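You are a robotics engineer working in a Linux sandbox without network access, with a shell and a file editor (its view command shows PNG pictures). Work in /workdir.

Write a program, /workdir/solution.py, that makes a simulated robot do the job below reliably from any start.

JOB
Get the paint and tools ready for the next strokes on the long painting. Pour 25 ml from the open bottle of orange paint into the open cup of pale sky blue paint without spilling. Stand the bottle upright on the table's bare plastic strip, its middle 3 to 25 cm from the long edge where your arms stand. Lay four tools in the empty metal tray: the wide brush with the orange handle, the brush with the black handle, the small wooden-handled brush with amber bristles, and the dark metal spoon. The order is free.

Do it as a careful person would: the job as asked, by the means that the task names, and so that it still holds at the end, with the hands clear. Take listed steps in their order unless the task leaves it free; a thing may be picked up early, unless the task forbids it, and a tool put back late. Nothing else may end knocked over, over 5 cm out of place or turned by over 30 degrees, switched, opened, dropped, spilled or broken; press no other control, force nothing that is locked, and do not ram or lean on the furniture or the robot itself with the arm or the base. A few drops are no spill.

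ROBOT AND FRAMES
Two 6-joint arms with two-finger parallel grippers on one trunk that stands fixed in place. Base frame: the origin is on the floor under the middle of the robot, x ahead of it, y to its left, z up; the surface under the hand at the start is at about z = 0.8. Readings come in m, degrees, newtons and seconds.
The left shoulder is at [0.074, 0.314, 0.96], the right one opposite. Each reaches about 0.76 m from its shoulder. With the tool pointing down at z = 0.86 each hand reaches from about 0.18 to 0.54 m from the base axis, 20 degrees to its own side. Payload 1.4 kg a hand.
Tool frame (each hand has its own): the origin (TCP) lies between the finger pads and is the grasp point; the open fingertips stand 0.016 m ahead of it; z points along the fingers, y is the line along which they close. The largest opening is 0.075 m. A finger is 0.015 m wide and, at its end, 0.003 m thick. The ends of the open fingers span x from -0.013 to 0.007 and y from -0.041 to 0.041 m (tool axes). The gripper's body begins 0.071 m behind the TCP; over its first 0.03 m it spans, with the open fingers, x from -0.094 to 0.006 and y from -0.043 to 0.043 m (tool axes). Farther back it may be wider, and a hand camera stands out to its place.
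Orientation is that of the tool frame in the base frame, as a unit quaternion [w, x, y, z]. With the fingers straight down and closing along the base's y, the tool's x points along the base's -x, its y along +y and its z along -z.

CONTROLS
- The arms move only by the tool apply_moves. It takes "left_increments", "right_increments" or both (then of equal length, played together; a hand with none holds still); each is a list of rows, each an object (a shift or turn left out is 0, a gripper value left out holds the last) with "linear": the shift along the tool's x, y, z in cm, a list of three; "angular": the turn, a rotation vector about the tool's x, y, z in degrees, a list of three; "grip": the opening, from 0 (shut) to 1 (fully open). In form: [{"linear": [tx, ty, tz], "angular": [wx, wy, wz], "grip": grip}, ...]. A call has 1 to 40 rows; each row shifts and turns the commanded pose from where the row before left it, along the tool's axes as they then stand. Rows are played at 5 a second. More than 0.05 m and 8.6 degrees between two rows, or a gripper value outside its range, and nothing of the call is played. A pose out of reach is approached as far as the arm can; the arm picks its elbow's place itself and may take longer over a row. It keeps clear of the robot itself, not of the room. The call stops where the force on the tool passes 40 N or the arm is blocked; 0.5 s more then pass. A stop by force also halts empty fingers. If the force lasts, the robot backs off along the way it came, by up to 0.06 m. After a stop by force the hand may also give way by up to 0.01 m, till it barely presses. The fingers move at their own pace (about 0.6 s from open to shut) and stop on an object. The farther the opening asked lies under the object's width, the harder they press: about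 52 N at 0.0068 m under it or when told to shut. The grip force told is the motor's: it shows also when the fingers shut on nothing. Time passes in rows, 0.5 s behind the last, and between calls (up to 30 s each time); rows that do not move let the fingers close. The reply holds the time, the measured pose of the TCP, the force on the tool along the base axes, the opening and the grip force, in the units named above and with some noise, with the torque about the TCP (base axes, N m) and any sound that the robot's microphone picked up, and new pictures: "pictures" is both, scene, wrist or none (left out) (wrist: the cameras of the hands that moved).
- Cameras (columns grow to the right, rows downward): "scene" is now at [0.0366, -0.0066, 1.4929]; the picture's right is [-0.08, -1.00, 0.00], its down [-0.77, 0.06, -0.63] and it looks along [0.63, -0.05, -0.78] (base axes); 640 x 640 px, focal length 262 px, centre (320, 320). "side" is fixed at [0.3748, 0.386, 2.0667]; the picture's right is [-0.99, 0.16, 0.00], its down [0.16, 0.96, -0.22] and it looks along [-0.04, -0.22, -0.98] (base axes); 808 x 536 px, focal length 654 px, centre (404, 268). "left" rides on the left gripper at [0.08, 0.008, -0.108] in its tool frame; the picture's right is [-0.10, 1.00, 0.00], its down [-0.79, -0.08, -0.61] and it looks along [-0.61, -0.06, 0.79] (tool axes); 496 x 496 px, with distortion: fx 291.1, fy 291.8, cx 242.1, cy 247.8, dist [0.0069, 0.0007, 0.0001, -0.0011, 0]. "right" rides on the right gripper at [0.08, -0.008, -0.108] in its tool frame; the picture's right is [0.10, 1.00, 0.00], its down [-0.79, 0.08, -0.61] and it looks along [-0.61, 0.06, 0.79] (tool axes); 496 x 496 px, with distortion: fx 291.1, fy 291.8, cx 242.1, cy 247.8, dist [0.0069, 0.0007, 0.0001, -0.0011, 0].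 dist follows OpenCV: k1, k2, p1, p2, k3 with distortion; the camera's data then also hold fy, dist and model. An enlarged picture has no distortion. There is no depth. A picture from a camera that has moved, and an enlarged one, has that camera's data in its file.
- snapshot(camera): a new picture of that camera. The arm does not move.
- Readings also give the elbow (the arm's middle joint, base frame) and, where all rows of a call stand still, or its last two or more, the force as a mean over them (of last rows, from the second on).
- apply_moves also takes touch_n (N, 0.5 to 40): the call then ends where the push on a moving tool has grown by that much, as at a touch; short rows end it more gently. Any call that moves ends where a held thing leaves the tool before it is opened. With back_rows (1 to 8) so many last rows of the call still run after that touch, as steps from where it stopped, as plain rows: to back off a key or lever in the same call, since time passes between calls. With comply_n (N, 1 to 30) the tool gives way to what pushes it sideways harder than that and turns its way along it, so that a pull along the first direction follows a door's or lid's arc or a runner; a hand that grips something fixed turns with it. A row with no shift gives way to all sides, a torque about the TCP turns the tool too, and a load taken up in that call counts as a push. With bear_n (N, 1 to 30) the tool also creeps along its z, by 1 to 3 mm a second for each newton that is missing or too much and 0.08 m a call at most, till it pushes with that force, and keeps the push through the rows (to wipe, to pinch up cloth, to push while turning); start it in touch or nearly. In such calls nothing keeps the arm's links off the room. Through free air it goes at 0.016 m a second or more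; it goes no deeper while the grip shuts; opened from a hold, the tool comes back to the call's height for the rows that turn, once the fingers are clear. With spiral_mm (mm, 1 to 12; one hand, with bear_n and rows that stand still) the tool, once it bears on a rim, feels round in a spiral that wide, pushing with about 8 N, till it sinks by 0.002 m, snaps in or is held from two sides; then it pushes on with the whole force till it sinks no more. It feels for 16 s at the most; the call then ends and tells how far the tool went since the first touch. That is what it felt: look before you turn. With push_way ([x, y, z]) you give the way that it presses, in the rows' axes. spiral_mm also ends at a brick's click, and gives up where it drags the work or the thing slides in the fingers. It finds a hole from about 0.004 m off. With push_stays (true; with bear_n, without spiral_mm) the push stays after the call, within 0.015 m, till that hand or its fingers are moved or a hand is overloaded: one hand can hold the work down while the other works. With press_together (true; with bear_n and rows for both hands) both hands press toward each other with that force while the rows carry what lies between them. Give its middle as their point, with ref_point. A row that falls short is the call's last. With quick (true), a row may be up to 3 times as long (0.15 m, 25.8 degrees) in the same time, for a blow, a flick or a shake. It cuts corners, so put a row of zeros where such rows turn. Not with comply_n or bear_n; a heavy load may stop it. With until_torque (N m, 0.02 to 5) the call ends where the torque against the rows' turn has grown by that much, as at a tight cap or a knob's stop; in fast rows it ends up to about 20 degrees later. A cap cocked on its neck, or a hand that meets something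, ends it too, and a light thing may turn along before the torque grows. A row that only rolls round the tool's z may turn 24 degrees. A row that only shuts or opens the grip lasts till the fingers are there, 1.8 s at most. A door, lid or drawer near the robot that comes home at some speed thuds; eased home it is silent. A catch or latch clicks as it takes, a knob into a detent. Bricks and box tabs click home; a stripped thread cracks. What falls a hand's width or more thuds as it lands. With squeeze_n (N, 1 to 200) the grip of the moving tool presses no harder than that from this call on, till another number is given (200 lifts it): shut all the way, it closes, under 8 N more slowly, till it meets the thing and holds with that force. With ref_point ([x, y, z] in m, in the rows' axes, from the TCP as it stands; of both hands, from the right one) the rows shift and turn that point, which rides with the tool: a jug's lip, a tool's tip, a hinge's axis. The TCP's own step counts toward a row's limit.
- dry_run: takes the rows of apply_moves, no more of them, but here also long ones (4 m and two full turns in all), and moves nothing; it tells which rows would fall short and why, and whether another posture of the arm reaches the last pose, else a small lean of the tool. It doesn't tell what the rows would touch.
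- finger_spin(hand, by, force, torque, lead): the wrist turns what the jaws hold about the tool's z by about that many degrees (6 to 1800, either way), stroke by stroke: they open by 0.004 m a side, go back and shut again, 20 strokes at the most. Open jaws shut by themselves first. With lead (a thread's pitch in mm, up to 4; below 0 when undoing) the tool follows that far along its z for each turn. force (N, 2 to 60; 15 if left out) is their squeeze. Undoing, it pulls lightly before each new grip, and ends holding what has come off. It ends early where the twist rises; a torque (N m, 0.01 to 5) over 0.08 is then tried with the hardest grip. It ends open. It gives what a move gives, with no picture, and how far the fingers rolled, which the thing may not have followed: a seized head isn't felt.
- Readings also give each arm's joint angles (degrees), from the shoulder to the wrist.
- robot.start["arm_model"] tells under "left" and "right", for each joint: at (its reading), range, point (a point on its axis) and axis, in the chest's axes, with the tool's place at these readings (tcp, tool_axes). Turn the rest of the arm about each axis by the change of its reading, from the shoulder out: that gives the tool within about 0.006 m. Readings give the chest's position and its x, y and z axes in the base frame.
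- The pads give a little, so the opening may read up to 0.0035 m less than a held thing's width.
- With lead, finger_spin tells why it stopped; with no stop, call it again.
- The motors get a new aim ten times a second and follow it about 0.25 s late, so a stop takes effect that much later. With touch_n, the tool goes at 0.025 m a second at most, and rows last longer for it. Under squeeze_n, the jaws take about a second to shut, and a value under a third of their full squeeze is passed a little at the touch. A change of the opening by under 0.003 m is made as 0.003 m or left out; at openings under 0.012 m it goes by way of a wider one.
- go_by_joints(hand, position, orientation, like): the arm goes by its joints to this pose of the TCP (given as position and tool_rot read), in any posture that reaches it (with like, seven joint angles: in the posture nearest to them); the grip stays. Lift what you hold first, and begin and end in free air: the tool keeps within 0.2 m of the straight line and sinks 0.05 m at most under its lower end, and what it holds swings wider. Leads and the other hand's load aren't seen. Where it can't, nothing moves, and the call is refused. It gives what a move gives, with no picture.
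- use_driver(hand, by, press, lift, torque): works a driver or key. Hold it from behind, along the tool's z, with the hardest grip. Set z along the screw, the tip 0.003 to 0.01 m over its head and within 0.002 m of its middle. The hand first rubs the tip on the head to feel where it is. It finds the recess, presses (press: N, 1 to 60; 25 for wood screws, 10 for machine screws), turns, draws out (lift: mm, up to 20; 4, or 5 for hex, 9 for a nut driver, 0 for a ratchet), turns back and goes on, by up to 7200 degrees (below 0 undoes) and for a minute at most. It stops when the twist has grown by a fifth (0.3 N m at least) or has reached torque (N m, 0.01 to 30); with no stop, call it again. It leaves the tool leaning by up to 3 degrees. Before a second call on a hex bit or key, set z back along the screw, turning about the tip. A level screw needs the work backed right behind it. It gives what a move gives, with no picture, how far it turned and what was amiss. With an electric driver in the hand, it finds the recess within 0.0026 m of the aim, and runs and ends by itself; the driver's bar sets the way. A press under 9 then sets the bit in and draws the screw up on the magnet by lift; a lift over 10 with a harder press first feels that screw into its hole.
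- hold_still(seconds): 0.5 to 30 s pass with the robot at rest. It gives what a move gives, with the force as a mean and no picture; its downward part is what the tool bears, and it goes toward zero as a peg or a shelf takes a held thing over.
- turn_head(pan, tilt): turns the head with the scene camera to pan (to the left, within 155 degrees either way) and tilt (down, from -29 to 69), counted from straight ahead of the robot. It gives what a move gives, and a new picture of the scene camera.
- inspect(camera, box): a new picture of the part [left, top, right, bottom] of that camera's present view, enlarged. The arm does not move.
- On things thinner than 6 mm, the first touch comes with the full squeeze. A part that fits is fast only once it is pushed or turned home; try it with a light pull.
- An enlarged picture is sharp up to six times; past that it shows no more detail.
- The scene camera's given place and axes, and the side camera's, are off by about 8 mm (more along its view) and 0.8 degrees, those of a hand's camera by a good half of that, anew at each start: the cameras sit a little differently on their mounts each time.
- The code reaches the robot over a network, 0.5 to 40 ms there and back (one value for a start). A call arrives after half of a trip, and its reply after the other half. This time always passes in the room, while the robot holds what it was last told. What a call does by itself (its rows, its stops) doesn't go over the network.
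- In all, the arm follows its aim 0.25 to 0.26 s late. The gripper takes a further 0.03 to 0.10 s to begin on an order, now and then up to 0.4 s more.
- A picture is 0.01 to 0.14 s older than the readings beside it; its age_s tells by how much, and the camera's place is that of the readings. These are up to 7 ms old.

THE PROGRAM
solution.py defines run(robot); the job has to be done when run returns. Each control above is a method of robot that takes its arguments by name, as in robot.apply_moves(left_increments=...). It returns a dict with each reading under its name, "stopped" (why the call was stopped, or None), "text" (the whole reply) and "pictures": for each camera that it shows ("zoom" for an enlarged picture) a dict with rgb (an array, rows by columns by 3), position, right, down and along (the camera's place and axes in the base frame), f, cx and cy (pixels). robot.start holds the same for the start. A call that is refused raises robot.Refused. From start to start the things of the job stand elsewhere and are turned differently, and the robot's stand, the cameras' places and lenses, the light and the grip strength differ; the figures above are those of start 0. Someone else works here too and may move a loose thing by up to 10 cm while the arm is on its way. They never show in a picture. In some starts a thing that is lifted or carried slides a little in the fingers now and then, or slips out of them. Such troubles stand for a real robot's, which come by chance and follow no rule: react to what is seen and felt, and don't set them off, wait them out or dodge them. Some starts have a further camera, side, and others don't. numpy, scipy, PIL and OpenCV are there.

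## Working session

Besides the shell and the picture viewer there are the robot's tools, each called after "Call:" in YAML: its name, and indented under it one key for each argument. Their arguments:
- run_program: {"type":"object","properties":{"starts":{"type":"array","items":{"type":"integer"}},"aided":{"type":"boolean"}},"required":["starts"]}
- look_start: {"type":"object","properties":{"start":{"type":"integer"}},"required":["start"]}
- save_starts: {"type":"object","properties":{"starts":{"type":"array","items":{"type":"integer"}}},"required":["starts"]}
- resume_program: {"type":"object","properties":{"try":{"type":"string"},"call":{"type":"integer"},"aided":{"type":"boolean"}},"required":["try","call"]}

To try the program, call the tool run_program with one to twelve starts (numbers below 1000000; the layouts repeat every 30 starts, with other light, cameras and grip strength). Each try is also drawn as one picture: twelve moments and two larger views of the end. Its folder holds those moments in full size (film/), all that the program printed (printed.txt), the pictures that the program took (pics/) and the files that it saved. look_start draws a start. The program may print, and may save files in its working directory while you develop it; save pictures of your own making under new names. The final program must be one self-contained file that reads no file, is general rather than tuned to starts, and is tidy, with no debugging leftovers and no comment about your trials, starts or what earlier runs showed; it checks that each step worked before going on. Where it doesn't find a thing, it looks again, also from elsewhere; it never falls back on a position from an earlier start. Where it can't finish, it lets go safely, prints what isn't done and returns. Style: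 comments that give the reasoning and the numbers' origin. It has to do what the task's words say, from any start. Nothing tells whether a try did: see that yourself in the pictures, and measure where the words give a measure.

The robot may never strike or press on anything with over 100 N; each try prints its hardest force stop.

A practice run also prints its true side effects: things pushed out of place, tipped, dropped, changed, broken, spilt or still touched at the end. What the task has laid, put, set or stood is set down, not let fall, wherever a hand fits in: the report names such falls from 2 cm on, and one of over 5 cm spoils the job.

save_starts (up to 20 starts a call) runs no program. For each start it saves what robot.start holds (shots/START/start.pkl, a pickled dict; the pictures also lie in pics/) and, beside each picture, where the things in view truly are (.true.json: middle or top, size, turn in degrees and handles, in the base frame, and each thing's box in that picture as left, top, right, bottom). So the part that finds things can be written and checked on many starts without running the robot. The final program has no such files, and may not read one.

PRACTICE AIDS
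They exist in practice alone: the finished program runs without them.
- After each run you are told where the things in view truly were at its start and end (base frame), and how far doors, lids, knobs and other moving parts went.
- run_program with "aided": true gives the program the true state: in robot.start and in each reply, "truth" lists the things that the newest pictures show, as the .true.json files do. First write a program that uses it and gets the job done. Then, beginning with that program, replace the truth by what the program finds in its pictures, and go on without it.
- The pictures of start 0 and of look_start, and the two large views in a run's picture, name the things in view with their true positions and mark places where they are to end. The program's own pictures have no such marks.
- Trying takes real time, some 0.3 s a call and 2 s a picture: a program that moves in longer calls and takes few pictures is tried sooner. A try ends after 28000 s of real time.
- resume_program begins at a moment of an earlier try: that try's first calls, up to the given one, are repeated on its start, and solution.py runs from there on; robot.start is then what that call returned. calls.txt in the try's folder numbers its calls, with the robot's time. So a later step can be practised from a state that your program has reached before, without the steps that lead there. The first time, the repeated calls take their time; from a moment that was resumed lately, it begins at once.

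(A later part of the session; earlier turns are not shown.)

```bash
cd /workdir && cat src/h_bottle.py src/i_run.py; cat build; ls dev; cat dev/e_full.py; cat dev/e_cal.py
```

```text
# ---------------------------------------------------------------- pouring, and standing the bottle
AMOUNT, CLOSE_ENOUGH = 25.0, 2.0          # ml; the gauge itself is good to about 2 ml
STILL_DRY = 54                            # degrees of tilt at which no paint leaves the bottle, full to its shoulder
STEEPEST = 95                             # level, plus the error of the arm's readings


def bottle_stands(bench):
    """Seen upright and 3 to 25 cm from the edge, with 2 cm to spare for the camera's error."""
    return "bottle" in bench.place and "bottle" not in bench.unseen and 0.05 < bench.place["bottle"][0] - bench.edge < 0.23


class BottleStep:
    """Takes the bottle, pours what is still to be poured, and stands it on the strip."""

    def __init__(self, bench):
        self.bench, self.hand, self.watcher = bench, bench.left, bench.right
        self.poured = 0.0
        self.seat = self.way = self.twist = self.load = None
        self.aim = None                       # the hand's offset over the cup

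    def enough(self):
        return self.poured > AMOUNT - 2 * CLOSE_ENOUGH

    def holding(self):
        return self.load is not None and self.hand.width > 0.025      # the neck, the slimmest part, is 35 mm

    def run(self):
        self.load = None
        self.take()
        try:
            self.hand.back_out()
            self.check_seat()
            if not self.enough() and "cup" not in self.bench.unseen:
                self.pour()
        finally:
            self.bench.park(self.watcher)
            if self.holding():
                self.stand()

    def take(self):
        bench, hand, origin = self.bench, self.hand, self.bench.place["bottle"]
        plan = plan_hold(hand, origin, bench.posts(but=["bottle"]))
        if plan is None or plan[1] < 0:
            raise Setback("no way to the bottle")
        yaw, self.seat = plan[2:]
        foot, axis = at(origin + hand.offset[:2], TABLE), UP

        def facing(back):                     # the readings' upright is some degrees off the bottle's
            p, R = holding_pose(np.zeros(3), yaw, self.seat, back)
            upright = turned(np.degrees(np.cross(UP, axis)))
            return foot + upright @ p, upright @ R

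        bench.travel(hand, *facing(BACKS[0]), opening=OPEN)
        # The fingers have 7 mm to spare a side, so the hand looks three times on its way in.
        for back, spans in zip(BACKS, ([0.05, 0.05, 0.03], [0.012, 0.012, 0.008], [0.016, 0.008, 0.001])):
            if back < BACKS[0]:
                hand.move(*facing(back), step=0.01)
            hand.settle()
            foot, axis, score = BOTTLE.spot(bench.hand_view(hand), foot, axis, np.diag(spans) @ rot(UP, yaw).T)
            if score < 0.65:
                raise Setback("the bottle isn't where it was")
            if back == BACKS[0]:
                bench.confirm("bottle", foot, score)
            hand.way_out = facing(BACKS[0])
            hand.move(*facing(back), step=0.01)
            hand.settle()
        hand.grip(0, squeeze_n=40)            # ten times its weight, and it keeps its shape
        if not 0.055 < hand.width < 0.064:    # across its middle it reads 57 to 59 mm
            hand.grip(OPEN)
            raise Setback("the fingers didn't close on the bottle")
        hand.offset, hand.way_out = foot - at(origin, TABLE), (hand.goal[0] + 0.04 * UP, None)
        self.load = bottle_points(self.seat)
        bench.take_up("bottle")

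    def slid(self):
        """Whether the bottle has moved between the fingers, by more than the fit's error; then its new seat counts."""
        hand, old = self.hand, self.seat
        seat, score = find_seat(self.bench.picture(hand), hand, old)
        moved = np.abs(np.subtract(seat, old)) > (6, 0.014, 0.013)
        if score < 0.5 or not moved.any():
            return False
        self.seat = Seat(*np.where(moved, seat, old))
        self.load = bottle_points(self.seat)
        hand.move(hand.goal[0] + max(0, self.seat.height - old.height) * UP)      # it hangs that much lower
        return True

    def check_seat(self):
        self.slid()
        if self.seat.height > 0.105:          # next to the shoulder it could slip out
            raise Setback("the bottle has slid down and has to be taken anew")

    def tipped(self, tilt):
        p, R = pouring_pose(self.bench.place["cup"], self.seat, self.way, self.twist, tilt)
        return p + self.aim, R

    def line_up(self, tilt):
        """Tips the bottle so far and corrects its place by the head camera; False if the cup isn't there any more.

        Bottle and cup are in one picture, so the camera's own error drops out.
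        """
        bench, hand, cup = self.bench, self.hand, self.bench.place["cup"]
        self.check_seat()
        hand.move(*self.tipped(tilt), step=0.008, turn=3)
        hand.settle()
        foot, axis = seated(*self.seat)
        foot, axis = hand.p + hand.R @ foot - self.aim, hand.R @ axis
        view = bench.zoom(np.vstack([at(cup, TABLE) + corners((-0.06, -0.06, 0), (0.06, 0.06, 0.1)),
                                     foot + corners([-0.08] * 3, [0.08] * 3)]))
        seen, score = CUP.fit(view, cup, bench.strip)
        if score < 0.5 or math.dist(seen, cup) > 0.008:
            return False
        line = (foot - view.eye) / np.linalg.norm(foot - view.eye)
        across = heading(bearing(line) + 90)
        seen, seen_axis, score = BOTTLE.spot(view, foot, axis, [0.035 * across, 0.035 * np.cross(line, across), 0.0015 * line])
        if score < 0.45:
            raise Setback("the held bottle doesn't show")
        # The fitted lean is rough, so only half of it is carried on to the lip.
        self.aim = self.aim - (seen - foot) - 0.5 * BOTTLE.height * (seen_axis - axis)
        return True

    def watch(self):
        """The right hand's camera on the cup: a Gauge that is set to zero, or None."""
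        bench, robot, cup = self.bench, self.bench.robot, self.bench.place["cup"]
        for p, R in watching_poses(self.watcher, cup, bench.posts())[:3]:
            bench.travel(self.watcher, p + self.watcher.offset, R, opening=OPEN)
            self.watcher.settle(0.004)
            robot.hold_still(seconds=1)
            gauge = Gauge(robot, cup + self.watcher.offset[:2])
            if gauge.zero(calm=self.poured == 0):
                return gauge
        return None

    def pour(self):
        bench, hand = self.bench, self.hand
        for _ in range(3):
            plan = plan_pour(hand, bench.place["cup"], self.seat, bench.posts())
            if plan is None:
                break
            (self.way, self.twist), self.aim = plan, hand.offset
            bench.travel(hand, *self.tipped(40), self.load)
            gauge = self.watch() if self.line_up(40) else None
            if gauge is not None and self.line_up(STILL_DRY - 2):
                try:
                    return self.measure_out(gauge)
                finally:
                    hand.move(*self.tipped(40), step=0.012, turn=8)
            # Upright, aside and higher than the cup, wherever that is now, and look for it again.
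            hand.move(*self.tipped(40), step=0.012)
            bench.park(self.watcher)
            bench.travel(hand, *holding_pose(np.array([bench.edge + 0.12, 0.45, 0.95]), 28, self.seat), self.load)
            if bench.locate(bench.head_view(), ["cup"]):
                break
        raise Setback("the cup isn't to be reached or read")

    def measure_out(self, gauge):
        """Lets the paint run and reads it again at rest; tops it up if it is short."""
        before, tilt = self.poured, STILL_DRY
        self.hand.move(*self.tipped(tilt), step=0.008, turn=3)
        self.hand.settle()
        for _ in range(3):
            tilt = self.let_run(gauge, before, tilt)
            self.hand.move(*self.tipped(tilt - 15), turn=8)
            self.bench.robot.hold_still(seconds=1.5)
            readings = [ml for ml in (gauge.poured() for _ in range(3)) if ml is not None]
            self.poured = before + float(np.median(readings)) if readings else self.poured
            if self.poured > AMOUNT - CLOSE_ENOUGH:
                return
            tilt -= 2

    def let_run(self, gauge, before, tilt):
        """Tips in small steps, a picture to each, until the amount is about to be reached; returns the last tilt.

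        The bottle's fill sets where the paint starts.  From there each degree gives about 9 ml, and
        1 ml a second more.
        """
        history, doubts, steepest = [], 0, STEEPEST
        while tilt < steepest and doubts < 3:
            p, R = self.tipped(tilt)
            if self.hand.comfort(p - self.hand.offset, R, 0) < 1:
                raise Setback("the hand can't tip the bottle far enough")
            self.hand.move(p, R, turn=3)
            ml = gauge.poured()
            if ml is None:
                tilt, doubts = tilt - 3, doubts + 1
                continue
            self.poured, doubts = before + max(ml, 0), 0
            history = history[-3:] + [(self.hand.time, self.poured)]
            flow = max(0, np.polyfit(*np.transpose(history), 1)[0]) if len(history) > 2 else 0
            left = AMOUNT - self.poured
            if left < 1.6 * flow + 0.3:       # what runs on until the next picture and while it tips back
                return tilt
            if ml < 1.5:
                tilt += -3 if self.slid() else 1.5 if tilt < 66 else 0.6
            else:
                steepest = min(steepest, tilt + 12)
                tilt += float(np.clip(0.1 + 0.4 * (min(1.8, 0.4 + left / 6) - flow), -0.5, 0.5))
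        raise Setback("the level in the cup doesn't rise as it should")

    def stand(self):
        bench, hand = self.bench, self.hand
        posts = bench.posts()
        for _ in range(5):
            seat = self.seat._replace(lean=min(self.seat.lean, 72))      # beyond, the hand's camera would come down first
            plan = plan_stand(hand, bench.edge, bench.bare, posts, seat) if self.holding() else None
            if plan is None:
                break
            spot, yaw = plan
            foot = at(spot, TABLE) + hand.offset
            p, R = holding_pose(foot, yaw, seat)
            try:
                hand.back_out()
                bench.travel(hand, p + 0.04 * UP, R, self.load)
                if self.slid():
                    continue
                hand.settle()
                hand.way_out = hand.goal
                hand.touch_down(p[2])
            except Setback as setback:
                print(setback)
                posts = np.vstack([posts, [*spot, 0.0, TABLE + 0.001]])      # try elsewhere
                continue
            hand.way_out = holding_pose(foot, yaw, seat, BACKS[0])
            hand.grip(OPEN)
            self.load = None
            bench.put_down("bottle", spot)
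            return hand.back_out()
        raise Setback("the bottle couldn't be stood")


# ---------------------------------------------------------------- the job
TRIES = 6                                 # for each tool and for the bottle


def undone(bench, bottle):
    names = [name for name in TOOLS if not lies_in_tray(bench, name)]
    return names + ["bottle"] * (not (bottle.enough() and bottle_stands(bench)))


def next_step(bench, bottle, tries):
    """(name, step), both None if nothing more can be done.

    Tools come first, the roomiest one first: each makes room for the rest.  What has only fallen
    into its place is taken up again and set down.
    """
    names = [name for name in (*TOOLS, "bottle") if name in undone(bench, bottle) or name not in bench.set_down]
    names = [name for name in names if name not in bench.unseen and len(tries[name]) < TRIES]
    for places in (tray_places, halfway_places):
        plans = {name: plan_tool(bench.hands, TOOLS[name], bench.place[name], places(bench, name),
                                 bench.posts(but=[name]), [step.hold for step in tries[name]])
                 for name in names if name in TOOLS and "tray" not in bench.unseen
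                 and (places is tray_places or not lies_in_tray(bench, name))}
        name = max((name for name in plans if plans[name] is not None), default=None,
                   key=lambda name: (-len(tries[name]), min(plans[name].clearance, 0.012)))
        if "bottle" in names and (name is None or plans[name].clearance < 0.008 and not tries["bottle"]):
            return "bottle", bottle
        if name is not None:
            return name, ToolStep(bench, name, plans[name].hold, places)
    return None, None


def run(robot):
    bench = Bench(robot)
    bottle, tries = BottleStep(bench), defaultdict(list)
    bench.turn_head(*HEAD_POSES[0])
    for hand in bench.hands:
        bench.picture(hand)                   # over the bright strip, its fingers show best
        hand.way_out = at(hand.p, 1.0), tool_axes(bearing(-hand.R[:, 0]), 15)      # nothing is known yet: over the tallest thing
    while True:
        for hand in bench.hands:
            bench.park(hand)
        try:
            # The pour changes the colour by which the cup is known.
            bench.survey(["tray", "bottle", *TOOLS] + ["cup"] * (not bottle.enough()))
        except Setback as setback:
            print(setback)
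        name, step = next_step(bench, bottle, tries)
        if step is None:
            break
        tries[name].append(step)
        try:
            step.run()
        except Setback as setback:
            print(setback)
        if step.holding():
            print(f"The {name} stays in the hand: it couldn't be set down.")
            break
    print(f"Poured {bottle.poured:.1f} ml.")
    for name in undone(bench, bottle):
        if name in TOOLS:
            print(f"Not done: the {name} isn't in the tray.")
        else:
            print("Not done: the bottle isn't seen standing on the strip." if bottle.enough() else "Not done: the pour.")
#!/bin/bash
cd /workdir; cat src/*.py dev/log.py dev/$1.py > solution.py; python3 -c "import solution"
arm0.py
blevel.py
brief.py
data.py
e_cal.py
e_full.py
e_hold.py
e_pour.py
e_reach.py
e_self.py
e_survey.py
e_tools.py
e_watch.py
ed.py
exp0.py
exp1.py
exp2.py
exp3.py
exp4.py
exp5.py
feas.py
fing.py
hands.py
kin0.py
log.py
replay.py
tp.pkl
import sys as _sys
_F=None; _R=None
_K={'wide brush':'wide orange','black brush':'black mop','small brush':'small amber','spoon':'old spoon','bottle':'squeeze bottle','cup':'blue paint cup','tray':'drip tray','cap':'nozzle cap'}
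def _f(x):
    if isinstance(x,(float,np.floating)): return '%.3f'%x
    if isinstance(x,np.ndarray): return np.array2string(x,precision=3,suppress_small=True) if x.size<8 else '..'
    if isinstance(x,(tuple,list)): return '('+' '.join(_f(y) for y in x)+')'
    return str(x)
def P(*a): print('%6.1f'%_R.last['time'],'#%d'%_R.n,*map(_f,a),file=_F,flush=True)
def _t(name):
    t=_R.truth(_K[name]); return '' if not t else 'TRUE %s y%s t%s'%(t['centre'],t['yaw'],t.get('tilt'))
def _wrap(owner,name,after=None,tag=None):
    g=globals(); f=g[name] if owner is None else getattr(owner,name)
    def w(*a,**k):
        old=_R.tag
        if tag: _R.tag=tag if isinstance(tag,str) else tag(*a)
        try: r=f(*a,**k)
        except Setback as e: P('  !!',name,e); raise
        finally: _R.tag=old
        if after: after(r,*a)
        return r
    if owner is None: g[name]=w
    else: setattr(owner,name,w)
def _by(): return _sys._getframe(3).f_code.co_name
_S={}
_wrap(None,'find_tool',lambda r,v,t,tool,last:_S.__setitem__([n for n in TOOLS if TOOLS[n] is tool][0][:2],'%.2f'%max(s for p,s in r)))
_wrap(None,'find_tray',lambda r,*a:_S.__setitem__('tray','%.2f'%max(s for p,s in r)))
_wrap(Round,'find',lambda r,s,*a:_S.__setitem__('bo' if s is BOTTLE else 'cup','%.2f'%max(s for p,s in r)))
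def _loc(r,b,*a): P('locate',' '.join(k+v[1:] for k,v in _S.items()),'unseen',r,'cap',b.place.get('cap')); _S.clear()
_wrap(Bench,'locate',_loc)
_wrap(Bench,'survey',None,'survey')
_wrap(None,'next_step',lambda r,b,*a:P('NEXT',r[0],(r[1].hand.name[0],*r[1].hold[1:],r[1].places.__name__[:4]) if hasattr(r[1],'hold') else '',b.place.get(r[0]),_t(r[0]) if r[0] else ''))
_wrap(None,'spot_tool',lambda r,*a:_by()=='look' and P('  spot',r))
_wrap(None,'tray_stays',lambda r,*a:r or P('  tray_stays',r))
_wrap(Round,'spot',lambda r,s,v,f,*a:P('  bottle',(r[0]-f)*1000,r[2],_t('bottle')))
_wrap(Round,'fit',lambda r,s,v,f,*a:_by()=='line_up' and P('  cup',(r[0]-f)*1000,r[1],_t('cup')))
_wrap(ToolStep,'take',lambda r,s:P('  taken',s.hand.width,s.hand.offset*1000,_t(s.name)),lambda s:'take '+s.name)
_wrap(ToolStep,'carry',lambda r,s:P('  over',r[0],r[1].roll,s.hand.width,_t(s.name)),lambda s:'carry '+s.name)
_wrap(ToolStep,'put',lambda r,s,*a:P('  put',_t(s.name)))
def _bz(tag):
    h=_B.hand; old=_R.tag; _R.tag=tag; v=View(_R.snapshot(camera='left')['pictures']['left']); xy=_B.bench.place['bottle']
    _R.inspect(camera='left',box=v.box(at(xy,TABLE)+corners((-0.04,-0.04,-0.03),(0.04,0.04,0.19)))); _R.tag=old
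_hv=Bench.hand_view
def _hv2(s,h):
    if _R.tag=='take bottle' and not hasattr(_B,'seen'): _B.seen=1; _bz('b0')
    return _hv(s,h)
Bench.hand_view=_hv2
_wrap(BottleStep,'__init__',lambda r,s,*a:globals().__setitem__('_B',s))
_wrap(BottleStep,'take',lambda r,s:P('  taken',s.hand.width,tuple(s.seat),s.hand.offset*1000),'take bottle')
_wrap(BottleStep,'line_up',lambda r,s,t:P('  line_up',t,r,s.aim*1000),lambda s,t:'align %d %.1f %d %d'%(t,s.way,s.twist,s.seat.lean))
_wrap(BottleStep,'watch',None,'obs')
_wrap(Gauge,'search',lambda r,g:P('  search',r))
_wrap(Gauge,'zero',lambda r,g:P('  zero',r,g.fit,g.level*1000))
_M=[]
_wrap(BottleStep,'tipped',lambda r,s,t:setattr(s,'_t',t))
_wrap(Gauge,'poured',lambda r,g:_M.append('%.1f:%s'%(_B._t,'X' if r is None else '%.1f'%r)))
def _mo(r,s,*a): P('  pour',' '.join(_M)); _M.clear()
_wrap(BottleStep,'let_run',_mo,'pour')
_wrap(BottleStep,'measure_out',_mo,'after')
_wrap(None,'plan_stand',lambda r,h,e,b,*a:P('  stand',e,r,r and b(r[0])))
def _st(r,s): _R.hold_still(seconds=30); _bz('b1'); P('  stood',_t('bottle'))
_wrap(BottleStep,'stand',_st,'stand')
_SW=[]
_wrap(None,'find_seat',lambda r,*a:_SW.append('%.0f/%.0f/%.0f/%.0f'%(r[0][0],r[0][1]*1e3,r[0][2]*1e3,r[1]*10)))
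_wrap(BottleStep,'slid',lambda r,s:r and P('  SLID',tuple(s.seat),_t('bottle'),getattr(s,'_t',0)))
_wrap(BottleStep,'run',lambda r,s:(P('  swings',' '.join(_SW)),_SW.clear()))
_wrap(Bench,'confirm')
_run=run
def run(robot):
    global _F,_R; _F=open('notes.txt','w'); _R=Logged(robot); _run(_R); P('END',' '.join(_M))
import sys as _sys
_F=None; _R=None
_K={'wide brush':'wide orange','black brush':'black mop','small brush':'small amber','spoon':'old spoon','bottle':'squeeze bottle','cup':'blue paint cup','tray':'drip tray','cap':'nozzle cap'}
def _f(x):
    if isinstance(x,(float,np.floating)): return '%.3f'%x
    if isinstance(x,np.ndarray): return np.array2string(x,precision=3,suppress_small=True) if x.size<8 else '..'
    if isinstance(x,(tuple,list)): return '('+' '.join(_f(y) for y in x)+')'
    return str(x)
def P(*a): print('%6.1f'%_R.last['time'],'#%d'%_R.n,*map(_f,a),file=_F,flush=True)
def _t(name):
    t=_R.truth(_K[name]); return '' if not t else 'TRUE %s y%s t%s'%(t['centre'],t['yaw'],t.get('tilt'))
def _wrap(owner,name,after=None,tag=None):
    g=globals(); f=g[name] if owner is None else getattr(owner,name)
    def w(*a,**k):
        old=_R.tag
        if tag: _R.tag=tag if isinstance(tag,str) else tag(*a)
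        try: r=f(*a,**k)
        except Setback as e: P('  !!',name,e); raise
        finally: _R.tag=old
        if after: after(r,*a)
        return r
    if owner is None: g[name]=w
    else: setattr(owner,name,w)
def _by(): return _sys._getframe(3).f_code.co_name
_S={}
_wrap(None,'find_tool',lambda r,v,t,tool,last:_S.__setitem__([n for n in TOOLS if TOOLS[n] is tool][0][:2],'%.2f'%max(s for p,s in r)))
_wrap(None,'find_tray',lambda r,*a:_S.__setitem__('tray','%.2f'%max(s for p,s in r)))
_wrap(Round,'find',lambda r,s,*a:_S.__setitem__('bo' if s is BOTTLE else 'cup','%.2f'%max(s for p,s in r)))
def _loc(r,b,*a): P('locate',' '.join(k+v[1:] for k,v in _S.items()),'unseen',r,'cap',b.place.get('cap')); _S.clear()
_wrap(Bench,'locate',_loc)
_wrap(Bench,'survey',None,'survey')
_wrap(None,'next_step',lambda r,b,*a:P('NEXT',r[0],getattr(r[1],'hold',''),b.place.get(r[0]),_t(r[0]) if r[0] else ''))
_wrap(None,'spot_tool',lambda r,*a:_by()=='take' and P('  spot',r))
_wrap(None,'tray_stays',lambda r,*a:r or P('  tray_stays',r))
_wrap(Round,'spot',lambda r,s,v,f,*a:P('  bottle',(r[0]-f)*1000,r[2],_t('bottle')))
_wrap(Round,'fit',lambda r,s,v,f,*a:_by()=='line_up' and P('  cup',(r[0]-f)*1000,r[1],_t('cup')))
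_wrap(ToolStep,'take',lambda r,s:P('  taken',s.hand.width,s.offset*1000,_t(s.name)),lambda s:'take '+s.name)
_wrap(ToolStep,'carry',lambda r,s:P('  over',r[0],r[1].roll,s.hand.width,_t(s.name)),lambda s:'carry '+s.name)
_wrap(ToolStep,'put',lambda r,s,*a:P('  put',_t(s.name)))
def _bz(tag):
    h=_B.hand; old=_R.tag; _R.tag=tag; v=View(_R.snapshot(camera='left')['pictures']['left']); xy=_B.bench.place['bottle']
    _R.inspect(camera='left',box=v.box(at(xy,TABLE)+corners((-0.04,-0.04,-0.03),(0.04,0.04,0.19)))); _R.tag=old
_hv=Bench.hand_view
def _hv2(s,h):
    if _R.tag=='take bottle' and not hasattr(_B,'seen'): _B.seen=1; _bz('b0')
    return _hv(s,h)
Bench.hand_view=_hv2
_wrap(BottleStep,'__init__',lambda r,s,*a:globals().__setitem__('_B',s))
_wrap(BottleStep,'take',lambda r,s:P('  taken',s.hand.width,s.lean,s.offset*1000),'take bottle')
_wrap(BottleStep,'line_up',lambda r,s,t:P('  line_up',t,r,s.aim*1000),lambda s,t:'align %d %.1f %d %d'%(t,s.way,s.twist,s.lean))
_wrap(BottleStep,'watch',None,'obs')
_wrap(Gauge,'search',lambda r,g:P('  search',r))
_wrap(Gauge,'zero',lambda r,g:P('  zero',r,g.fit,g.level*1000))
_M=[]
_wrap(BottleStep,'tipped',lambda r,s,t:setattr(s,'_t',t))
_wrap(Gauge,'poured',lambda r,g:_M.append('%.1f:%s'%(_B._t,'X' if r is None else '%.1f'%r)))
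def _mo(r,s,*a): P('  pour',' '.join(_M)); _M.clear()
_wrap(BottleStep,'let_run',_mo,'pour')
_wrap(BottleStep,'measure_out',_mo,'after')
_wrap(None,'plan_stand',lambda r,e,b,*a:P('  stand',e,r,r and b(r[0])))
def _st(r,s): _R.hold_still(seconds=30); _bz('b1'); P('  stood',_t('bottle'))
_wrap(BottleStep,'stand',_st,'stand')

_mo0=BottleStep.measure_out
def _mo2(s,g):
    _mo0(s,g); _R.tag='late'
    for t in (5,10,20,30): _R.hold_still(seconds=t); g.poured()
    P('late',' '.join(_M)); _M.clear()
BottleStep.measure_out=_mo2
def run(robot):
    global _F,_R; _F=open('notes.txt','w'); _R=robot=Logged(robot)
    bench=Bench(robot); b=BottleStep(bench); bench.turn_head(*HEAD_POSES[0])
    for hand in bench.hands.values():
        bench.hand_view(hand); hand.way_out = at(hand.p, 1.0), tool_axes(bearing(-hand.R[:, 0]), 15); bench.park(hand)
    bench.survey(["tray","bottle",*TOOLS,"cup"]); b.run(); bench.park(b.hand); bench.survey(["tray","bottle",*TOOLS]); print(b.poured)
    b.take(); cup=bench.place['cup']; posts=bench.posts(); bench.place['cup']=np.array([bench.edge+0.12,0.0])
    b.way,b.twist=plan_pour(bench.place['cup'],b.lean,posts); b.aim=b.offset
    bench.travel(b.hand,*b.tipped(40),b.load); b.hand.move(*b.tipped(70),turn=3); b.hand.settle(); b.hand.move(*b.tipped(88),turn=1); robot.hold_still(seconds=8); b.hand.move(*b.tipped(40),turn=8)
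    bench.place['cup']=cup; bench.bare=lambda xy:float(xy[1]>0.3); b.stand()
```

```bash
cd /workdir && grep -n least_squares src/*.py; cat dev/brief.py; cat dev/log.py; cat dev/blevel.py; ./build e_full; nproc
```

```text
src/a_geom.py:13:from scipy.optimize import least_squares, minimize
import sys,re
for run in sys.argv[1:]:
    print('==',run[5:])
    for l in open(run+'/notes.txt'):
        l=l.rstrip()
        if 'pour ' in l:
            v=l.split('pour ')[1].split(); k=next((i for i,x in enumerate(v) if x.split(':')[1]!='X' and float(x.split(':')[1])>0.5),len(v))
            print('  pour',v[0],'..',' '.join(v[max(k-2,1):]))
        elif '!!' in l or 'SLID' in l or 'swings' in l or 'tray_stays' in l or ('unseen' in l and 'unseen ()' not in l): print(l[:200])

# ---- development only
import json as _json, time as _time
class Logged:
    def __init__(s,robot):
        s._r=robot; s.start=robot.start; s.Refused=robot.Refused; s.n=0; s.tag=''; s.f=open('log.jsonl','w'); s.last=robot.start; s._w('start',{},robot.start)
    def _w(s,m,k,r):
        d={'n':s.n,'m':m,'tag':s.tag,'k':{a:b for a,b in k.items() if 'incre' not in a},'pics':list(r.get('pictures',{}))}
        d.update({a:b for a,b in r.items() if a not in ('pictures','text','arm_model')})
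        s.f.write(_json.dumps(d,default=lambda o:o.tolist())+'\n'); s.f.flush()
    def __getattr__(s,m):
        def call(**k):
            r=getattr(s._r,m)(**k); s.n+=1; s._w(m,k,r); s.last={**s.last,**r}; return r
        return call
    def truth(s,name):
        return next((t for t in s.last.get('truth',[]) if name in t['name']),None)
from data import *
L=lib('a','c','d'); globals().update({k:L[k] for k in 'UP rot heading Rotation bearing View BOTTLE at TABLE read_at climb turned'.split()})
PROF=np.array([(3,29.6),(129.5,29.6),(143.5,17.2),(158,17.2)])/1000
def pts(v,x,ang,z,r):
    foot=x[:3]; ax=turned([x[3],x[4],0])@UP; to=v.eye-foot; to=to-ax*(to@ax); to/=np.linalg.norm(to); s=np.cross(ax,to)
    return foot+r[...,None]*(np.cos(ang)[...,None]*to+np.sin(ang)[...,None]*s)+z[...,None]*ax
def score(v,x,gap,prof=PROF):
    far=np.linalg.norm((v.eye-x[:3])[:2]); z=np.concatenate([np.linspace(0.008,0.125,24),np.linspace(prof[1,0]+0.003,prof[2,0]-0.002,10),np.linspace(0.147,0.156,4)]); r=np.interp(z,*prof.T); sl=((z>prof[1,0])&(z<prof[2,0]))*1.0
    a=np.arccos(r/far); arc=np.radians(np.linspace(-65,65,20)); top=np.radians(np.linspace(-50,50,10))
    A=np.concatenate([a,-a,arc,top]); Z=np.concatenate([z,z,arc*0+0.0005,top*0+0.158]); R=np.concatenate([r,r,arc*0+0.029,top*0+0.0172])
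    dz=np.concatenate([sl*0.7,sl*0.7,arc*0-1,top*0+1]); dr=np.concatenate([1-0.3*sl,1-0.3*sl,arc*0,top*0])
    i,s1=v.read(pts(v,x,A,Z-gap*dz,R-gap*dr)); o,s2=v.read(pts(v,x,A,Z+gap*dz,R+gap*dr))
    return (np.tanh((i-o)[:,1]*2.5)*s1*s2).mean()
def level(f,centre,im=False):
    v=View(load(f)); foot,ax,s=BOTTLE.spot(v,at(centre,TABLE),UP,np.eye(3)*0.025); best=None
    line=(foot-v.eye)/np.linalg.norm(foot-v.eye)
    for d in (-0.01,0,0.01):
        x=np.array([*(foot+d*line),0,0])
        for gap in (0.003,0.002,0.001,0.001,0.0007): x,s=climb(lambda x:score(v,x,gap),x,np.array([gap,gap,gap,gap*600,gap*600]))
        if best is None or s>best[1]: best=x,s
    x,s=best; Z,A=np.meshgrid(np.arange(0.165,-0.006,-0.0002),np.radians(np.linspace(-70,70,200)),indexing='ij')
    u=v.pixel(pts(v,x,A,Z,np.interp(Z,*PROF.T)-0.0008)); T=read_at(v.tones,u)[0]; st=np.tanh(np.linalg.norm(np.roll(T,4,0)-np.roll(T,-4,0),axis=-1)/0.15).mean(1); z=Z[:,0]; st*=(z>0.06)&(z<0.12)
    return z[st.argmax()]*1000,st.max(),s,read_at(v.rgb,u)[0]
if __name__=='__main__':
    ims=[]
    for run in sys.argv[1:]:
        P=pics(run); out=[]
        for tag in ('b0','b1'):
            e,c,f=[x for x in P if x[0]['tag']==tag and x[1]=='zoom'][-1]; z,q,s,im=level(f,truth([x for x in P if x[0]['tag']==tag and x[1]=='left'][-1][0])['bottle']['centre']); out.append(z); im=im.astype('f')*1.5; im[int((165-z)/0.2),:30]=255; ims.append(im); print(run,tag,round(z,1),round(q,2),round(s,2))
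        print('   ml',round((out[0]-out[1])*np.pi*2.87**2/10,1))
    cv2.imwrite('m.png',np.hstack(ims).clip(0,255).astype('u1')[...,::-1])
2
```

```bash
cd /workdir && sed -i 's/from scipy.optimize import least_squares, minimize/from scipy.optimize import minimize/' src/a_geom.py && ./build e_full
```

```text
(no output)
```

Call:
run_program:
  starts: [40,43,38,42,27,45]
  aided: true

```text
start 40: the program ran to its end; ended at 368 s after 378 calls; force stops 0; side effects: none; picture: runs/029_start40/film.png
truly, at the start (base frame, m): orange squeeze bottle middle [0.535, 0.343, 0.879], turned 76.0 degrees; sky blue paint cup middle [0.514, 0.222, 0.847], turned 21.0 degrees; bare front strip top [0.46, 0.081, 0.8], turned -90.0 degrees; wide orange brush middle [0.471, 0.115, 0.809], turned 0.0 degrees; metal drip tray middle [0.475, -0.13, 0.811], turned 0.0 degrees; black mop brush middle [0.471, 0.036, 0.81], turned 0.0 degrees; small amber brush middle [0.416, -0.377, 0.804], turned 151.0 degrees; old spoon middle [0.412, 0.315, 0.803], turned 104.0 degrees; orange nozzle tip middle [0.45, 0.5, 0.851], turned -90.0 degrees; orange nozzle cap middle [0.45, 0.5, 0.826], turned -90.0 degrees; sky blue cup lid middle [0.53, 0.6, 0.803], turned -90.0 degrees; canvas riser middle [0.78, -0.192, 0.83], turned -76.0 degrees; aqua cup lid middle [0.723, 0.613, 0.886], turned 10.0 degrees; aqua paint cup middle [0.723, 0.613, 0.843], turned 10.0 degrees
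truly, at the end (base frame, m): orange squeeze bottle middle [0.445, 0.084, 0.879], turned 62.0 degrees; sky blue paint cup middle [0.514, 0.222, 0.847], turned 21.0 degrees; bare front strip top [0.46, 0.081, 0.8], turned -90.0 degrees; wide orange brush middle [0.484, -0.12, 0.813], turned -3.0 degrees; metal drip tray middle [0.476, -0.134, 0.811], turned 0.0 degrees; black mop brush middle [0.472, -0.171, 0.814], turned -9.0 degrees; small amber brush middle [0.435, -0.206, 0.808], turned 177.0 degrees; old spoon middle [0.436, -0.072, 0.807], turned 174.0 degrees; orange nozzle cap middle [0.45, 0.5, 0.826], turned -90.0 degrees; sky blue cup lid middle [0.53, 0.6, 0.803], turned -90.0 degrees
truly, parts that move: teal nozzle tip turns from 0 (shut) to 130 (open) degrees: -0 at the start, -0 to -0 on the way, -0 at the end
Poured 26.4 ml.

start 43: the program ran to its end; ended at 377 s after 384 calls; force stops 0; side effects: none; picture: runs/029_start43/film.png
truly, at the start (base frame, m): orange squeeze bottle middle [0.479, 0.34, 0.879], turned -155.0 degrees; sky blue paint cup middle [0.52, 0.21, 0.847], turned -90.0 degrees; bare front strip top [0.41, 0.081, 0.8], turned -90.0 degrees; wide orange brush middle [0.429, 0.103, 0.809], turned 175.0 degrees; metal drip tray middle [0.425, -0.13, 0.811], turned 0.0 degrees; black mop brush middle [0.395, 0.024, 0.81], turned -178.0 degrees; small amber brush middle [0.461, -0.363, 0.804], turned 26.0 degrees; old spoon middle [0.347, 0.289, 0.803], turned 72.0 degrees; orange nozzle tip middle [0.4, 0.5, 0.851], turned -90.0 degrees; orange nozzle cap middle [0.4, 0.5, 0.826], turned -90.0 degrees; sky blue cup lid middle [0.48, 0.6, 0.803], turned -90.0 degrees; canvas riser middle [0.73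, -0.192, 0.83], turned -76.0 degrees; aqua cup lid middle [0.673, 0.613, 0.886], turned 10.0 degrees; aqua paint cup middle [0.673, 0.613, 0.843], turned 10.0 degrees; viridian cup lid middle [0.719, 0.532, 0.898], turned -50.0 degrees; viridian paint cup middle [0.719, 0.531, 0.849], turned -50.0 degrees
truly, at the end (base frame, m): orange squeeze bottle middle [0.421, 0.067, 0.879], turned 166.0 degrees; sky blue paint cup middle [0.52, 0.21, 0.847], turned -90.0 degrees; bare front strip top [0.41, 0.081, 0.8], turned -90.0 degrees; wide orange brush middle [0.425, -0.11, 0.813], turned 177.0 degrees; metal drip tray middle [0.425, -0.131, 0.811], turned 0.0 degrees; black mop brush middle [0.403, -0.16, 0.814], turned -179.0 degrees; small amber brush middle [0.445, -0.199, 0.808], turned 1.0 degrees; old spoon middle [0.467, -0.068, 0.807], turned 175.0 degrees; orange nozzle cap middle [0.4, 0.5, 0.826], turned -90.0 degrees; sky blue cup lid middle [0.48, 0.6, 0.803], turned -90.0 degrees
truly, parts that move: spray trigger turns from 0 (shut) to 20 (open) degrees: -0 at the start, -0 to -0 on the way, -0 at the end; teal nozzle tip turns from 0 (shut) to 130 (open) degrees: -0 at the start, -0 to -0 on the way, -0 at the end
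Poured 24.6 ml.

start 38: the program ran to its end; ended at 397 s after 422 calls; force stops 0; side effects: none; picture: runs/029_start38/film.png
truly, at the start (base frame, m): orange squeeze bottle middle [0.415, 0.385, 0.879], turned 165.0 degrees; sky blue paint cup middle [0.482, 0.217, 0.847], turned 94.0 degrees; bare front strip top [0.41, 0.081, 0.8], turned -90.0 degrees; wide orange brush middle [0.421, 0.115, 0.809], turned 0.0 degrees; metal drip tray middle [0.409, -0.148, 0.811], turned 165.0 degrees; black mop brush middle [0.421, 0.036, 0.81], turned 0.0 degrees; small amber brush middle [0.5, -0.385, 0.804], turned -119.0 degrees; old spoon middle [0.36, 0.241, 0.803], turned -114.0 degrees; orange nozzle cap middle [0.4, 0.5, 0.826], turned -90.0 degrees; sky blue cup lid middle [0.48, 0.6, 0.803], turned -90.0 degrees; canvas riser middle [0.73, -0.192, 0.83], turned -76.0 degrees; aqua cup lid middle [0.673, 0.613, 0.886], turned 10.0 degrees; aqua paint cup middle [0.673, 0.613, 0.843], turned 10.0 degrees; viridian cup lid middle [0.719, 0.532, 0.898], turned -50.0 degrees; viridian paint cup middle [0.719, 0.531, 0.849], turned -50.0 degrees
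truly, at the end (base frame, m): orange squeeze bottle middle [0.395, 0.052, 0.879], turned 92.0 degrees; sky blue paint cup middle [0.482, 0.217, 0.847], turned 94.0 degrees; bare front strip top [0.41, 0.081, 0.8], turned -90.0 degrees; wide orange brush middle [0.411, -0.141, 0.813], turned -16.0 degrees; metal drip tray middle [0.411, -0.149, 0.811], turned 164.0 degrees; black mop brush middle [0.388, -0.179, 0.814], turned -16.0 degrees; small amber brush middle [0.366, -0.199, 0.808], turned 162.0 degrees; old spoon middle [0.374, -0.083, 0.807], turned 166.0 degrees; orange nozzle cap middle [0.4, 0.5, 0.826], turned -90.0 degrees; sky blue cup lid middle [0.48, 0.6, 0.803], turned -90.0 degrees
truly, parts that move: spray trigger turns from 0 (shut) to 20 (open) degrees: -0 at the start, -0 to -0 on the way, -0 at the end
the wide brush needs a second look
Poured 25.5 ml.

start 42: the program ran to its end; ended at 376 s after 390 calls; force stops 0; side effects: none; picture: runs/029_start42/film.png
truly, at the start (base frame, m): orange squeeze bottle middle [0.376, 0.402, 0.879], turned 66.0 degrees; sky blue paint cup middle [0.47, 0.26, 0.847], turned -90.0 degrees; bare front strip top [0.36, 0.131, 0.8], turned -90.0 degrees; wide orange brush middle [0.371, 0.165, 0.809], turned 0.0 degrees; metal drip tray middle [0.375, -0.08, 0.811], turned 0.0 degrees; black mop brush middle [0.371, 0.086, 0.81], turned 0.0 degrees; small amber brush middle [0.272, -0.286, 0.804], turned -129.0 degrees; old spoon middle [0.261, 0.3, 0.803], turned 89.0 degrees; orange nozzle cap middle [0.35, 0.55, 0.826], turned -90.0 degrees; canvas riser middle [0.68, -0.142, 0.83], turned -76.0 degrees; sky blue cup lid middle [0.43, 0.65, 0.803], turned -90.0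 degrees; viridian paint cup middle [0.669, 0.581, 0.849], turned -50.0 degrees; spray trigger middle [0.806, -0.36, 0.956], turned to -0.0 degrees (shut 0.0, open 20.0); spray bottle middle [0.822, -0.332, 0.877], turned 60.0 degrees; aqua paint cup middle [0.623, 0.663, 0.843], turned 10.0 degrees; spray head middle [0.818, -0.339, 0.903], turned 60.0 degrees
truly, at the end (base frame, m): orange squeeze bottle middle [0.367, 0.118, 0.879], turned -31.0 degrees; sky blue paint cup middle [0.47, 0.26, 0.847], turned -90.0 degrees; bare front strip top [0.36, 0.131, 0.8], turned -90.0 degrees; wide orange brush middle [0.377, -0.066, 0.813], turned 1.0 degrees; metal drip tray middle [0.376, -0.088, 0.811], turned 1.0 degrees; black mop brush middle [0.366, -0.118, 0.814], turned 0.0 degrees; small amber brush middle [0.342, -0.156, 0.808], turned 180.0 degrees; old spoon middle [0.368, -0.024, 0.807], turned 2.0 degrees; orange nozzle cap middle [0.35, 0.55, 0.826], turned -90.0 degrees; sky blue cup lid middle [0.43, 0.65, 0.803], turned -90.0 degrees
truly, parts that move: spray trigger turns from 0 (shut) to 20 (open) degrees: -0 at the start, -0 to -0 on the way, -0 at the end; teal nozzle tip turns from 0 (shut) to 130 (open) degrees: -0 at the start, -0 to -0 on the way, -0 at the end
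Poured 24.6 ml.

start 27: the program ran to its end; ended at 397 s after 423 calls; force stops 0; side effects: none; picture: runs/029_start27/film.png
truly, at the start (base frame, m): orange squeeze bottle middle [0.467, 0.433, 0.879], turned 131.0 degrees; sky blue paint cup middle [0.583, 0.278, 0.847], turned -2.0 degrees; bare front strip top [0.46, 0.131, 0.8], turned -90.0 degrees; wide orange brush middle [0.436, 0.176, 0.809], turned -171.0 degrees; metal drip tray middle [0.475, -0.08, 0.811], turned 0.0 degrees; black mop brush middle [0.471, 0.086, 0.81], turned 0.0 degrees; small amber brush middle [0.417, -0.306, 0.804], turned -128.0 degrees; old spoon middle [0.429, 0.285, 0.803], turned 16.0 degrees; orange nozzle tip middle [0.45, 0.55, 0.851], turned -90.0 degrees; orange nozzle cap middle [0.45, 0.55, 0.826], turned -90.0 degrees; sky blue cup lid middle [0.53, 0.65, 0.803], turned -90.0 degrees; canvas riser middle [0.78, -0.142, 0.83], turned -76.0 degrees
truly, at the end (base frame, m): orange squeeze bottle middle [0.448, 0.318, 0.879], turned 108.0 degrees; sky blue paint cup middle [0.583, 0.278, 0.847], turned -2.0 degrees; bare front strip top [0.46, 0.131, 0.8], turned -90.0 degrees; wide orange brush middle [0.475, -0.068, 0.814], turned 175.0 degrees; metal drip tray middle [0.475, -0.085, 0.811], turned 0.0 degrees; black mop brush middle [0.471, -0.111, 0.814], turned -1.0 degrees; small amber brush middle [0.434, -0.148, 0.808], turned -179.0 degrees; old spoon middle [0.435, -0.018, 0.807], turned -14.0 degrees; orange nozzle cap middle [0.45, 0.55, 0.826], turned -90.0 degrees; sky blue cup lid middle [0.53, 0.65, 0.803], turned -90.0 degrees
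truly, parts that move: teal nozzle tip turns from 0 (shut) to 130 (open) degrees: -0 at the start, -0 to -0 on the way, -0 at the end
the wide brush needs a second look
Poured 23.5 ml.

start 45: the program ran to its end; ended at 367 s after 371 calls; force stops 0; side effects: none; picture: runs/029_start45/film.png
truly, at the start (base frame, m): orange squeeze bottle middle [0.489, 0.402, 0.879], turned -21.0 degrees; sky blue paint cup middle [0.461, 0.264, 0.847], turned -11.0 degrees; bare front strip top [0.41, 0.131, 0.8], turned -90.0 degrees; wide orange brush middle [0.421, 0.165, 0.809], turned 0.0 degrees; metal drip tray middle [0.385, -0.076, 0.811], turned 174.0 degrees; black mop brush middle [0.448, 0.096, 0.81], turned 6.0 degrees; small amber brush middle [0.403, -0.266, 0.804], turned -151.0 degrees; old spoon middle [0.331, 0.315, 0.803], turned 125.0 degrees; orange nozzle tip middle [0.4, 0.55, 0.851], turned -90.0 degrees; orange nozzle cap middle [0.4, 0.55, 0.826], turned -90.0 degrees; sky blue cup lid middle [0.48, 0.65, 0.803], turned -90.0 degrees; canvas riser middle [0.73, -0.142, 0.83], turned -76.0 degrees; aqua cup lid middle [0.673, 0.663, 0.886], turned 10.0 degrees; aqua paint cup middle [0.673, 0.663, 0.843], turned 10.0 degrees
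truly, at the end (base frame, m): orange squeeze bottle middle [0.401, 0.412, 0.879], turned 35.0 degrees; sky blue paint cup middle [0.461, 0.264, 0.847], turned -11.0 degrees; bare front strip top [0.41, 0.131, 0.8], turned -90.0 degrees; wide orange brush middle [0.38, -0.071, 0.813], turned -4.0 degrees; metal drip tray middle [0.384, -0.079, 0.811], turned 175.0 degrees; black mop brush middle [0.365, -0.119, 0.814], turned -8.0 degrees; small amber brush middle [0.34, -0.155, 0.808], turned 175.0 degrees; old spoon middle [0.37, -0.029, 0.807], turned 179.0 degrees; orange nozzle tip middle [0.4, 0.55, 0.851], turned -90.0 degrees; orange nozzle cap middle [0.4, 0.55, 0.826], turned -90.0 degrees; sky blue cup lid middle [0.48, 0.65, 0.803], turned -90.0 degrees
truly, parts that move: teal nozzle tip turns from 0 (shut) to 130 (open) degrees: -0 at the start, -0 to -0 on the way, -0 at the end
Poured 26.5 ml.
```

```bash
cd /workdir && ./py dev/brief.py runs/029_* ; ./py dev/blevel.py runs/029_*
```

```text
== 029_start27
  21.9 #12   !! confirm the wide brush needs a second look
  21.9 #12   !! take the wide brush needs a second look
 279.1 #248   SLID (53.206 0.085 0.002) TRUE [0.567, 0.363, 0.963] y40.0 t41 54
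  pour 54.0:-2.8 .. 80.4:-0.7 81.0:0.4 81.6:1.1 82.2:4.1 82.6:5.6 82.6:8.6 82.4:10.5 82.0:11.6 81.8:14.3 81.6:15.4 81.5:16.6 81.5:18.5 81.4:19.3 81.4:20.0 81.4:20.8 81.5:21.6 81.6:22.3 81.6:23.5
  pour 66.6:23.5 .. 66.6:23.5 66.6:23.5
 394.3 #419   swings 64/82/5/8 66/81/4/9 65/81/3/9 53/81/4/9 53/81/5/9 53/81/5/9 53/81/5/9 53/81/5/9 53/82/4/9 53/81/4/9 53/81/5/9 53/82/4/9 54/80/4/8 53/81/4/8 54/81/4/9 54/81/5/9 53/81/4/8 53/81/4/9
== 029_start38
  22.8 #13   !! confirm the wide brush needs a second look
  22.8 #13   !! take the wide brush needs a second look
  pour 54.0:-2.2 .. 78.6:-1.9 79.2:-1.5 79.8:0.7 80.4:-0.4 81.0:0.7 81.6:1.5 82.2:3.4 82.6:6.0 82.8:8.1 82.5:10.5 82.0:11.6 81.8:13.5 81.6:15.1 81.6:15.8 81.7:16.8 81.9:18.5 82.0:19.3 82.0:19.7 82.1:20.8 82.2:21.2 82.3:21.2 82.5:22.0 82.8:24.1
  pour 67.8:25.1 .. 67.8:25.5 67.8:25.5
 392.0 #418   swings 70/82/4/7 71/84/3/7 70/87/4/8 70/85/3/8 70/85/4/8 71/84/3/7 69/90/5/8 70/88/4/8 70/88/5/8 70/88/4/8 70/88/5/8 70/87/4/8 70/88/4/8 71/84/3/7 70/87/4/8 70/88/4/8 71/87/4/8 67/89/5/8
== 029_start40
  pour 54.0:-2.3 .. 71.4:-1.1 72.0:0.0 72.6:1.5 73.1:2.7 73.5:2.7 73.9:3.4 74.4:5.7 74.7:7.2 74.6:9.9 74.3:11.5 74.0:12.6 73.9:15.0 73.8:15.9 73.8:16.5 73.9:17.3 74.3:18.5 74.5:20.4 74.3:19.7 74.5:20.4 74.7:21.2 75.1:21.6 75.2:21.6 75.5:22.0 75.8:22.8 76.0:24.0
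  pour 61.0:26.6 .. 61.0:26.4 61.0:26.4
 364.0 #374   swings 67/81/13/7 67/81/12/8 67/80/12/8 67/81/12/9 67/80/12/9 67/80/12/8 67/80/12/9 67/80/12/9 66/80/12/9 67/80/12/9 67/81/12/8 67/80/12/9 67/80/12/8 66/81/12/9 67/80/12/8 67/80/12/8 67/
== 029_start42
  pour 54.0:-2.9 .. 80.4:-1.1 81.0:0.4 81.6:2.6 82.1:4.5 82.4:6.7 82.3:9.7 81.9:11.2 81.5:13.5 81.2:15.0 81.1:16.5 81.0:17.7 81.1:18.8 81.1:19.6 81.2:20.0 81.4:21.1 81.5:21.9 81.6:23.0
  pour 66.6:24.6 .. 66.6:25.0 66.6:24.6
 370.7 #386   swings 66/84/8/8 67/87/6/8 67/86/6/8 67/87/6/8 67/87/6/8 67/87/6/8 68/85/6/8 67/86/6/8 67/87/6/8 67/87/6/8 67/87/7/8 67/87/6/8 67/87/6/8 67/87/7/8 67/87/7/8 67/87/7/8 67/86/7/8 66/87/7/8
== 029_start43
  pour 54.0:-2.6 .. 76.8:-0.7 77.4:0.4 78.0:2.6 78.5:4.1 78.8:6.3 78.7:8.8 78.5:10.5 78.1:12.3 77.9:13.5 77.9:14.6 78.0:15.8 78.2:17.3 78.3:19.2 78.2:20.0 78.0:20.4 78.1:19.6 78.6:21.5 78.9:22.3 78.9:23.0
  pour 63.9:24.6 .. 63.9:25.0 63.9:24.6
 373.2 #380   swings 67/83/5/8 70/84/3/8 69/84/3/8 69/84/2/8 69/84/2/8 69/84/2/8 69/83/3/8 69/83/2/8 69/83/3/8 69/83/3/8 69/83/3/8 70/84/2/8 70/84/2/8 69/83/2/8 70/84/2/8 70/83/2/8 70/83/2/9 70/83/2/9
== 029_start45
  pour 54.0:-2.5 .. 74.4:-0.7 75.0:0.4 75.6:1.4 76.2:4.0 76.6:5.4 76.7:8.3 76.6:9.8 76.4:12.7 76.1:14.2 75.9:15.7 75.8:17.2 75.8:18.3 75.8:18.5 76.0:19.0 76.3:20.2 76.6:20.9 76.7:21.3 76.9:22.4 76.9:22.8 77.0:23.5
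  pour 62.0:26.5 .. 62.0:26.5 62.0:26.5
 363.1 #367   swings 72/85/6/6 73/85/4/7 72/81/4/7 72/89/5/7 73/87/3/7 73/87/3/7 73/86/3/7 73/87/3/7 73/88/4/7 72/89/5/6 72/87/3/7 73/86/4/7 73/84/5/6 74/85/4/7 73/86/3/7 72/87/3/7 73/87/3/7 72/88/5/7
runs/029_start27 b0 88.6 0.99 0.74
runs/029_start27 b1 76.8 0.99 0.69
   ml 30.5
runs/029_start38 b0 95.8 0.99 0.68
runs/029_start38 b1 84.4 0.91 0.67
   ml 29.5
runs/029_start40 b0 109.8 0.99 0.6
runs/029_start40 b1 100.0 0.74 0.68
   ml 25.4
runs/029_start42 b0 88.2 0.88 0.65
runs/029_start42 b1 81.2 0.9 0.65
   ml 18.1
runs/029_start43 b0 98.4 0.89 0.61
runs/029_start43 b1 92.2 0.69 0.64
   ml 16.0
runs/029_start45 b0 90.6 0.83 0.59
runs/029_start45 b1 79.2 0.82 0.53
   ml 29.5
```

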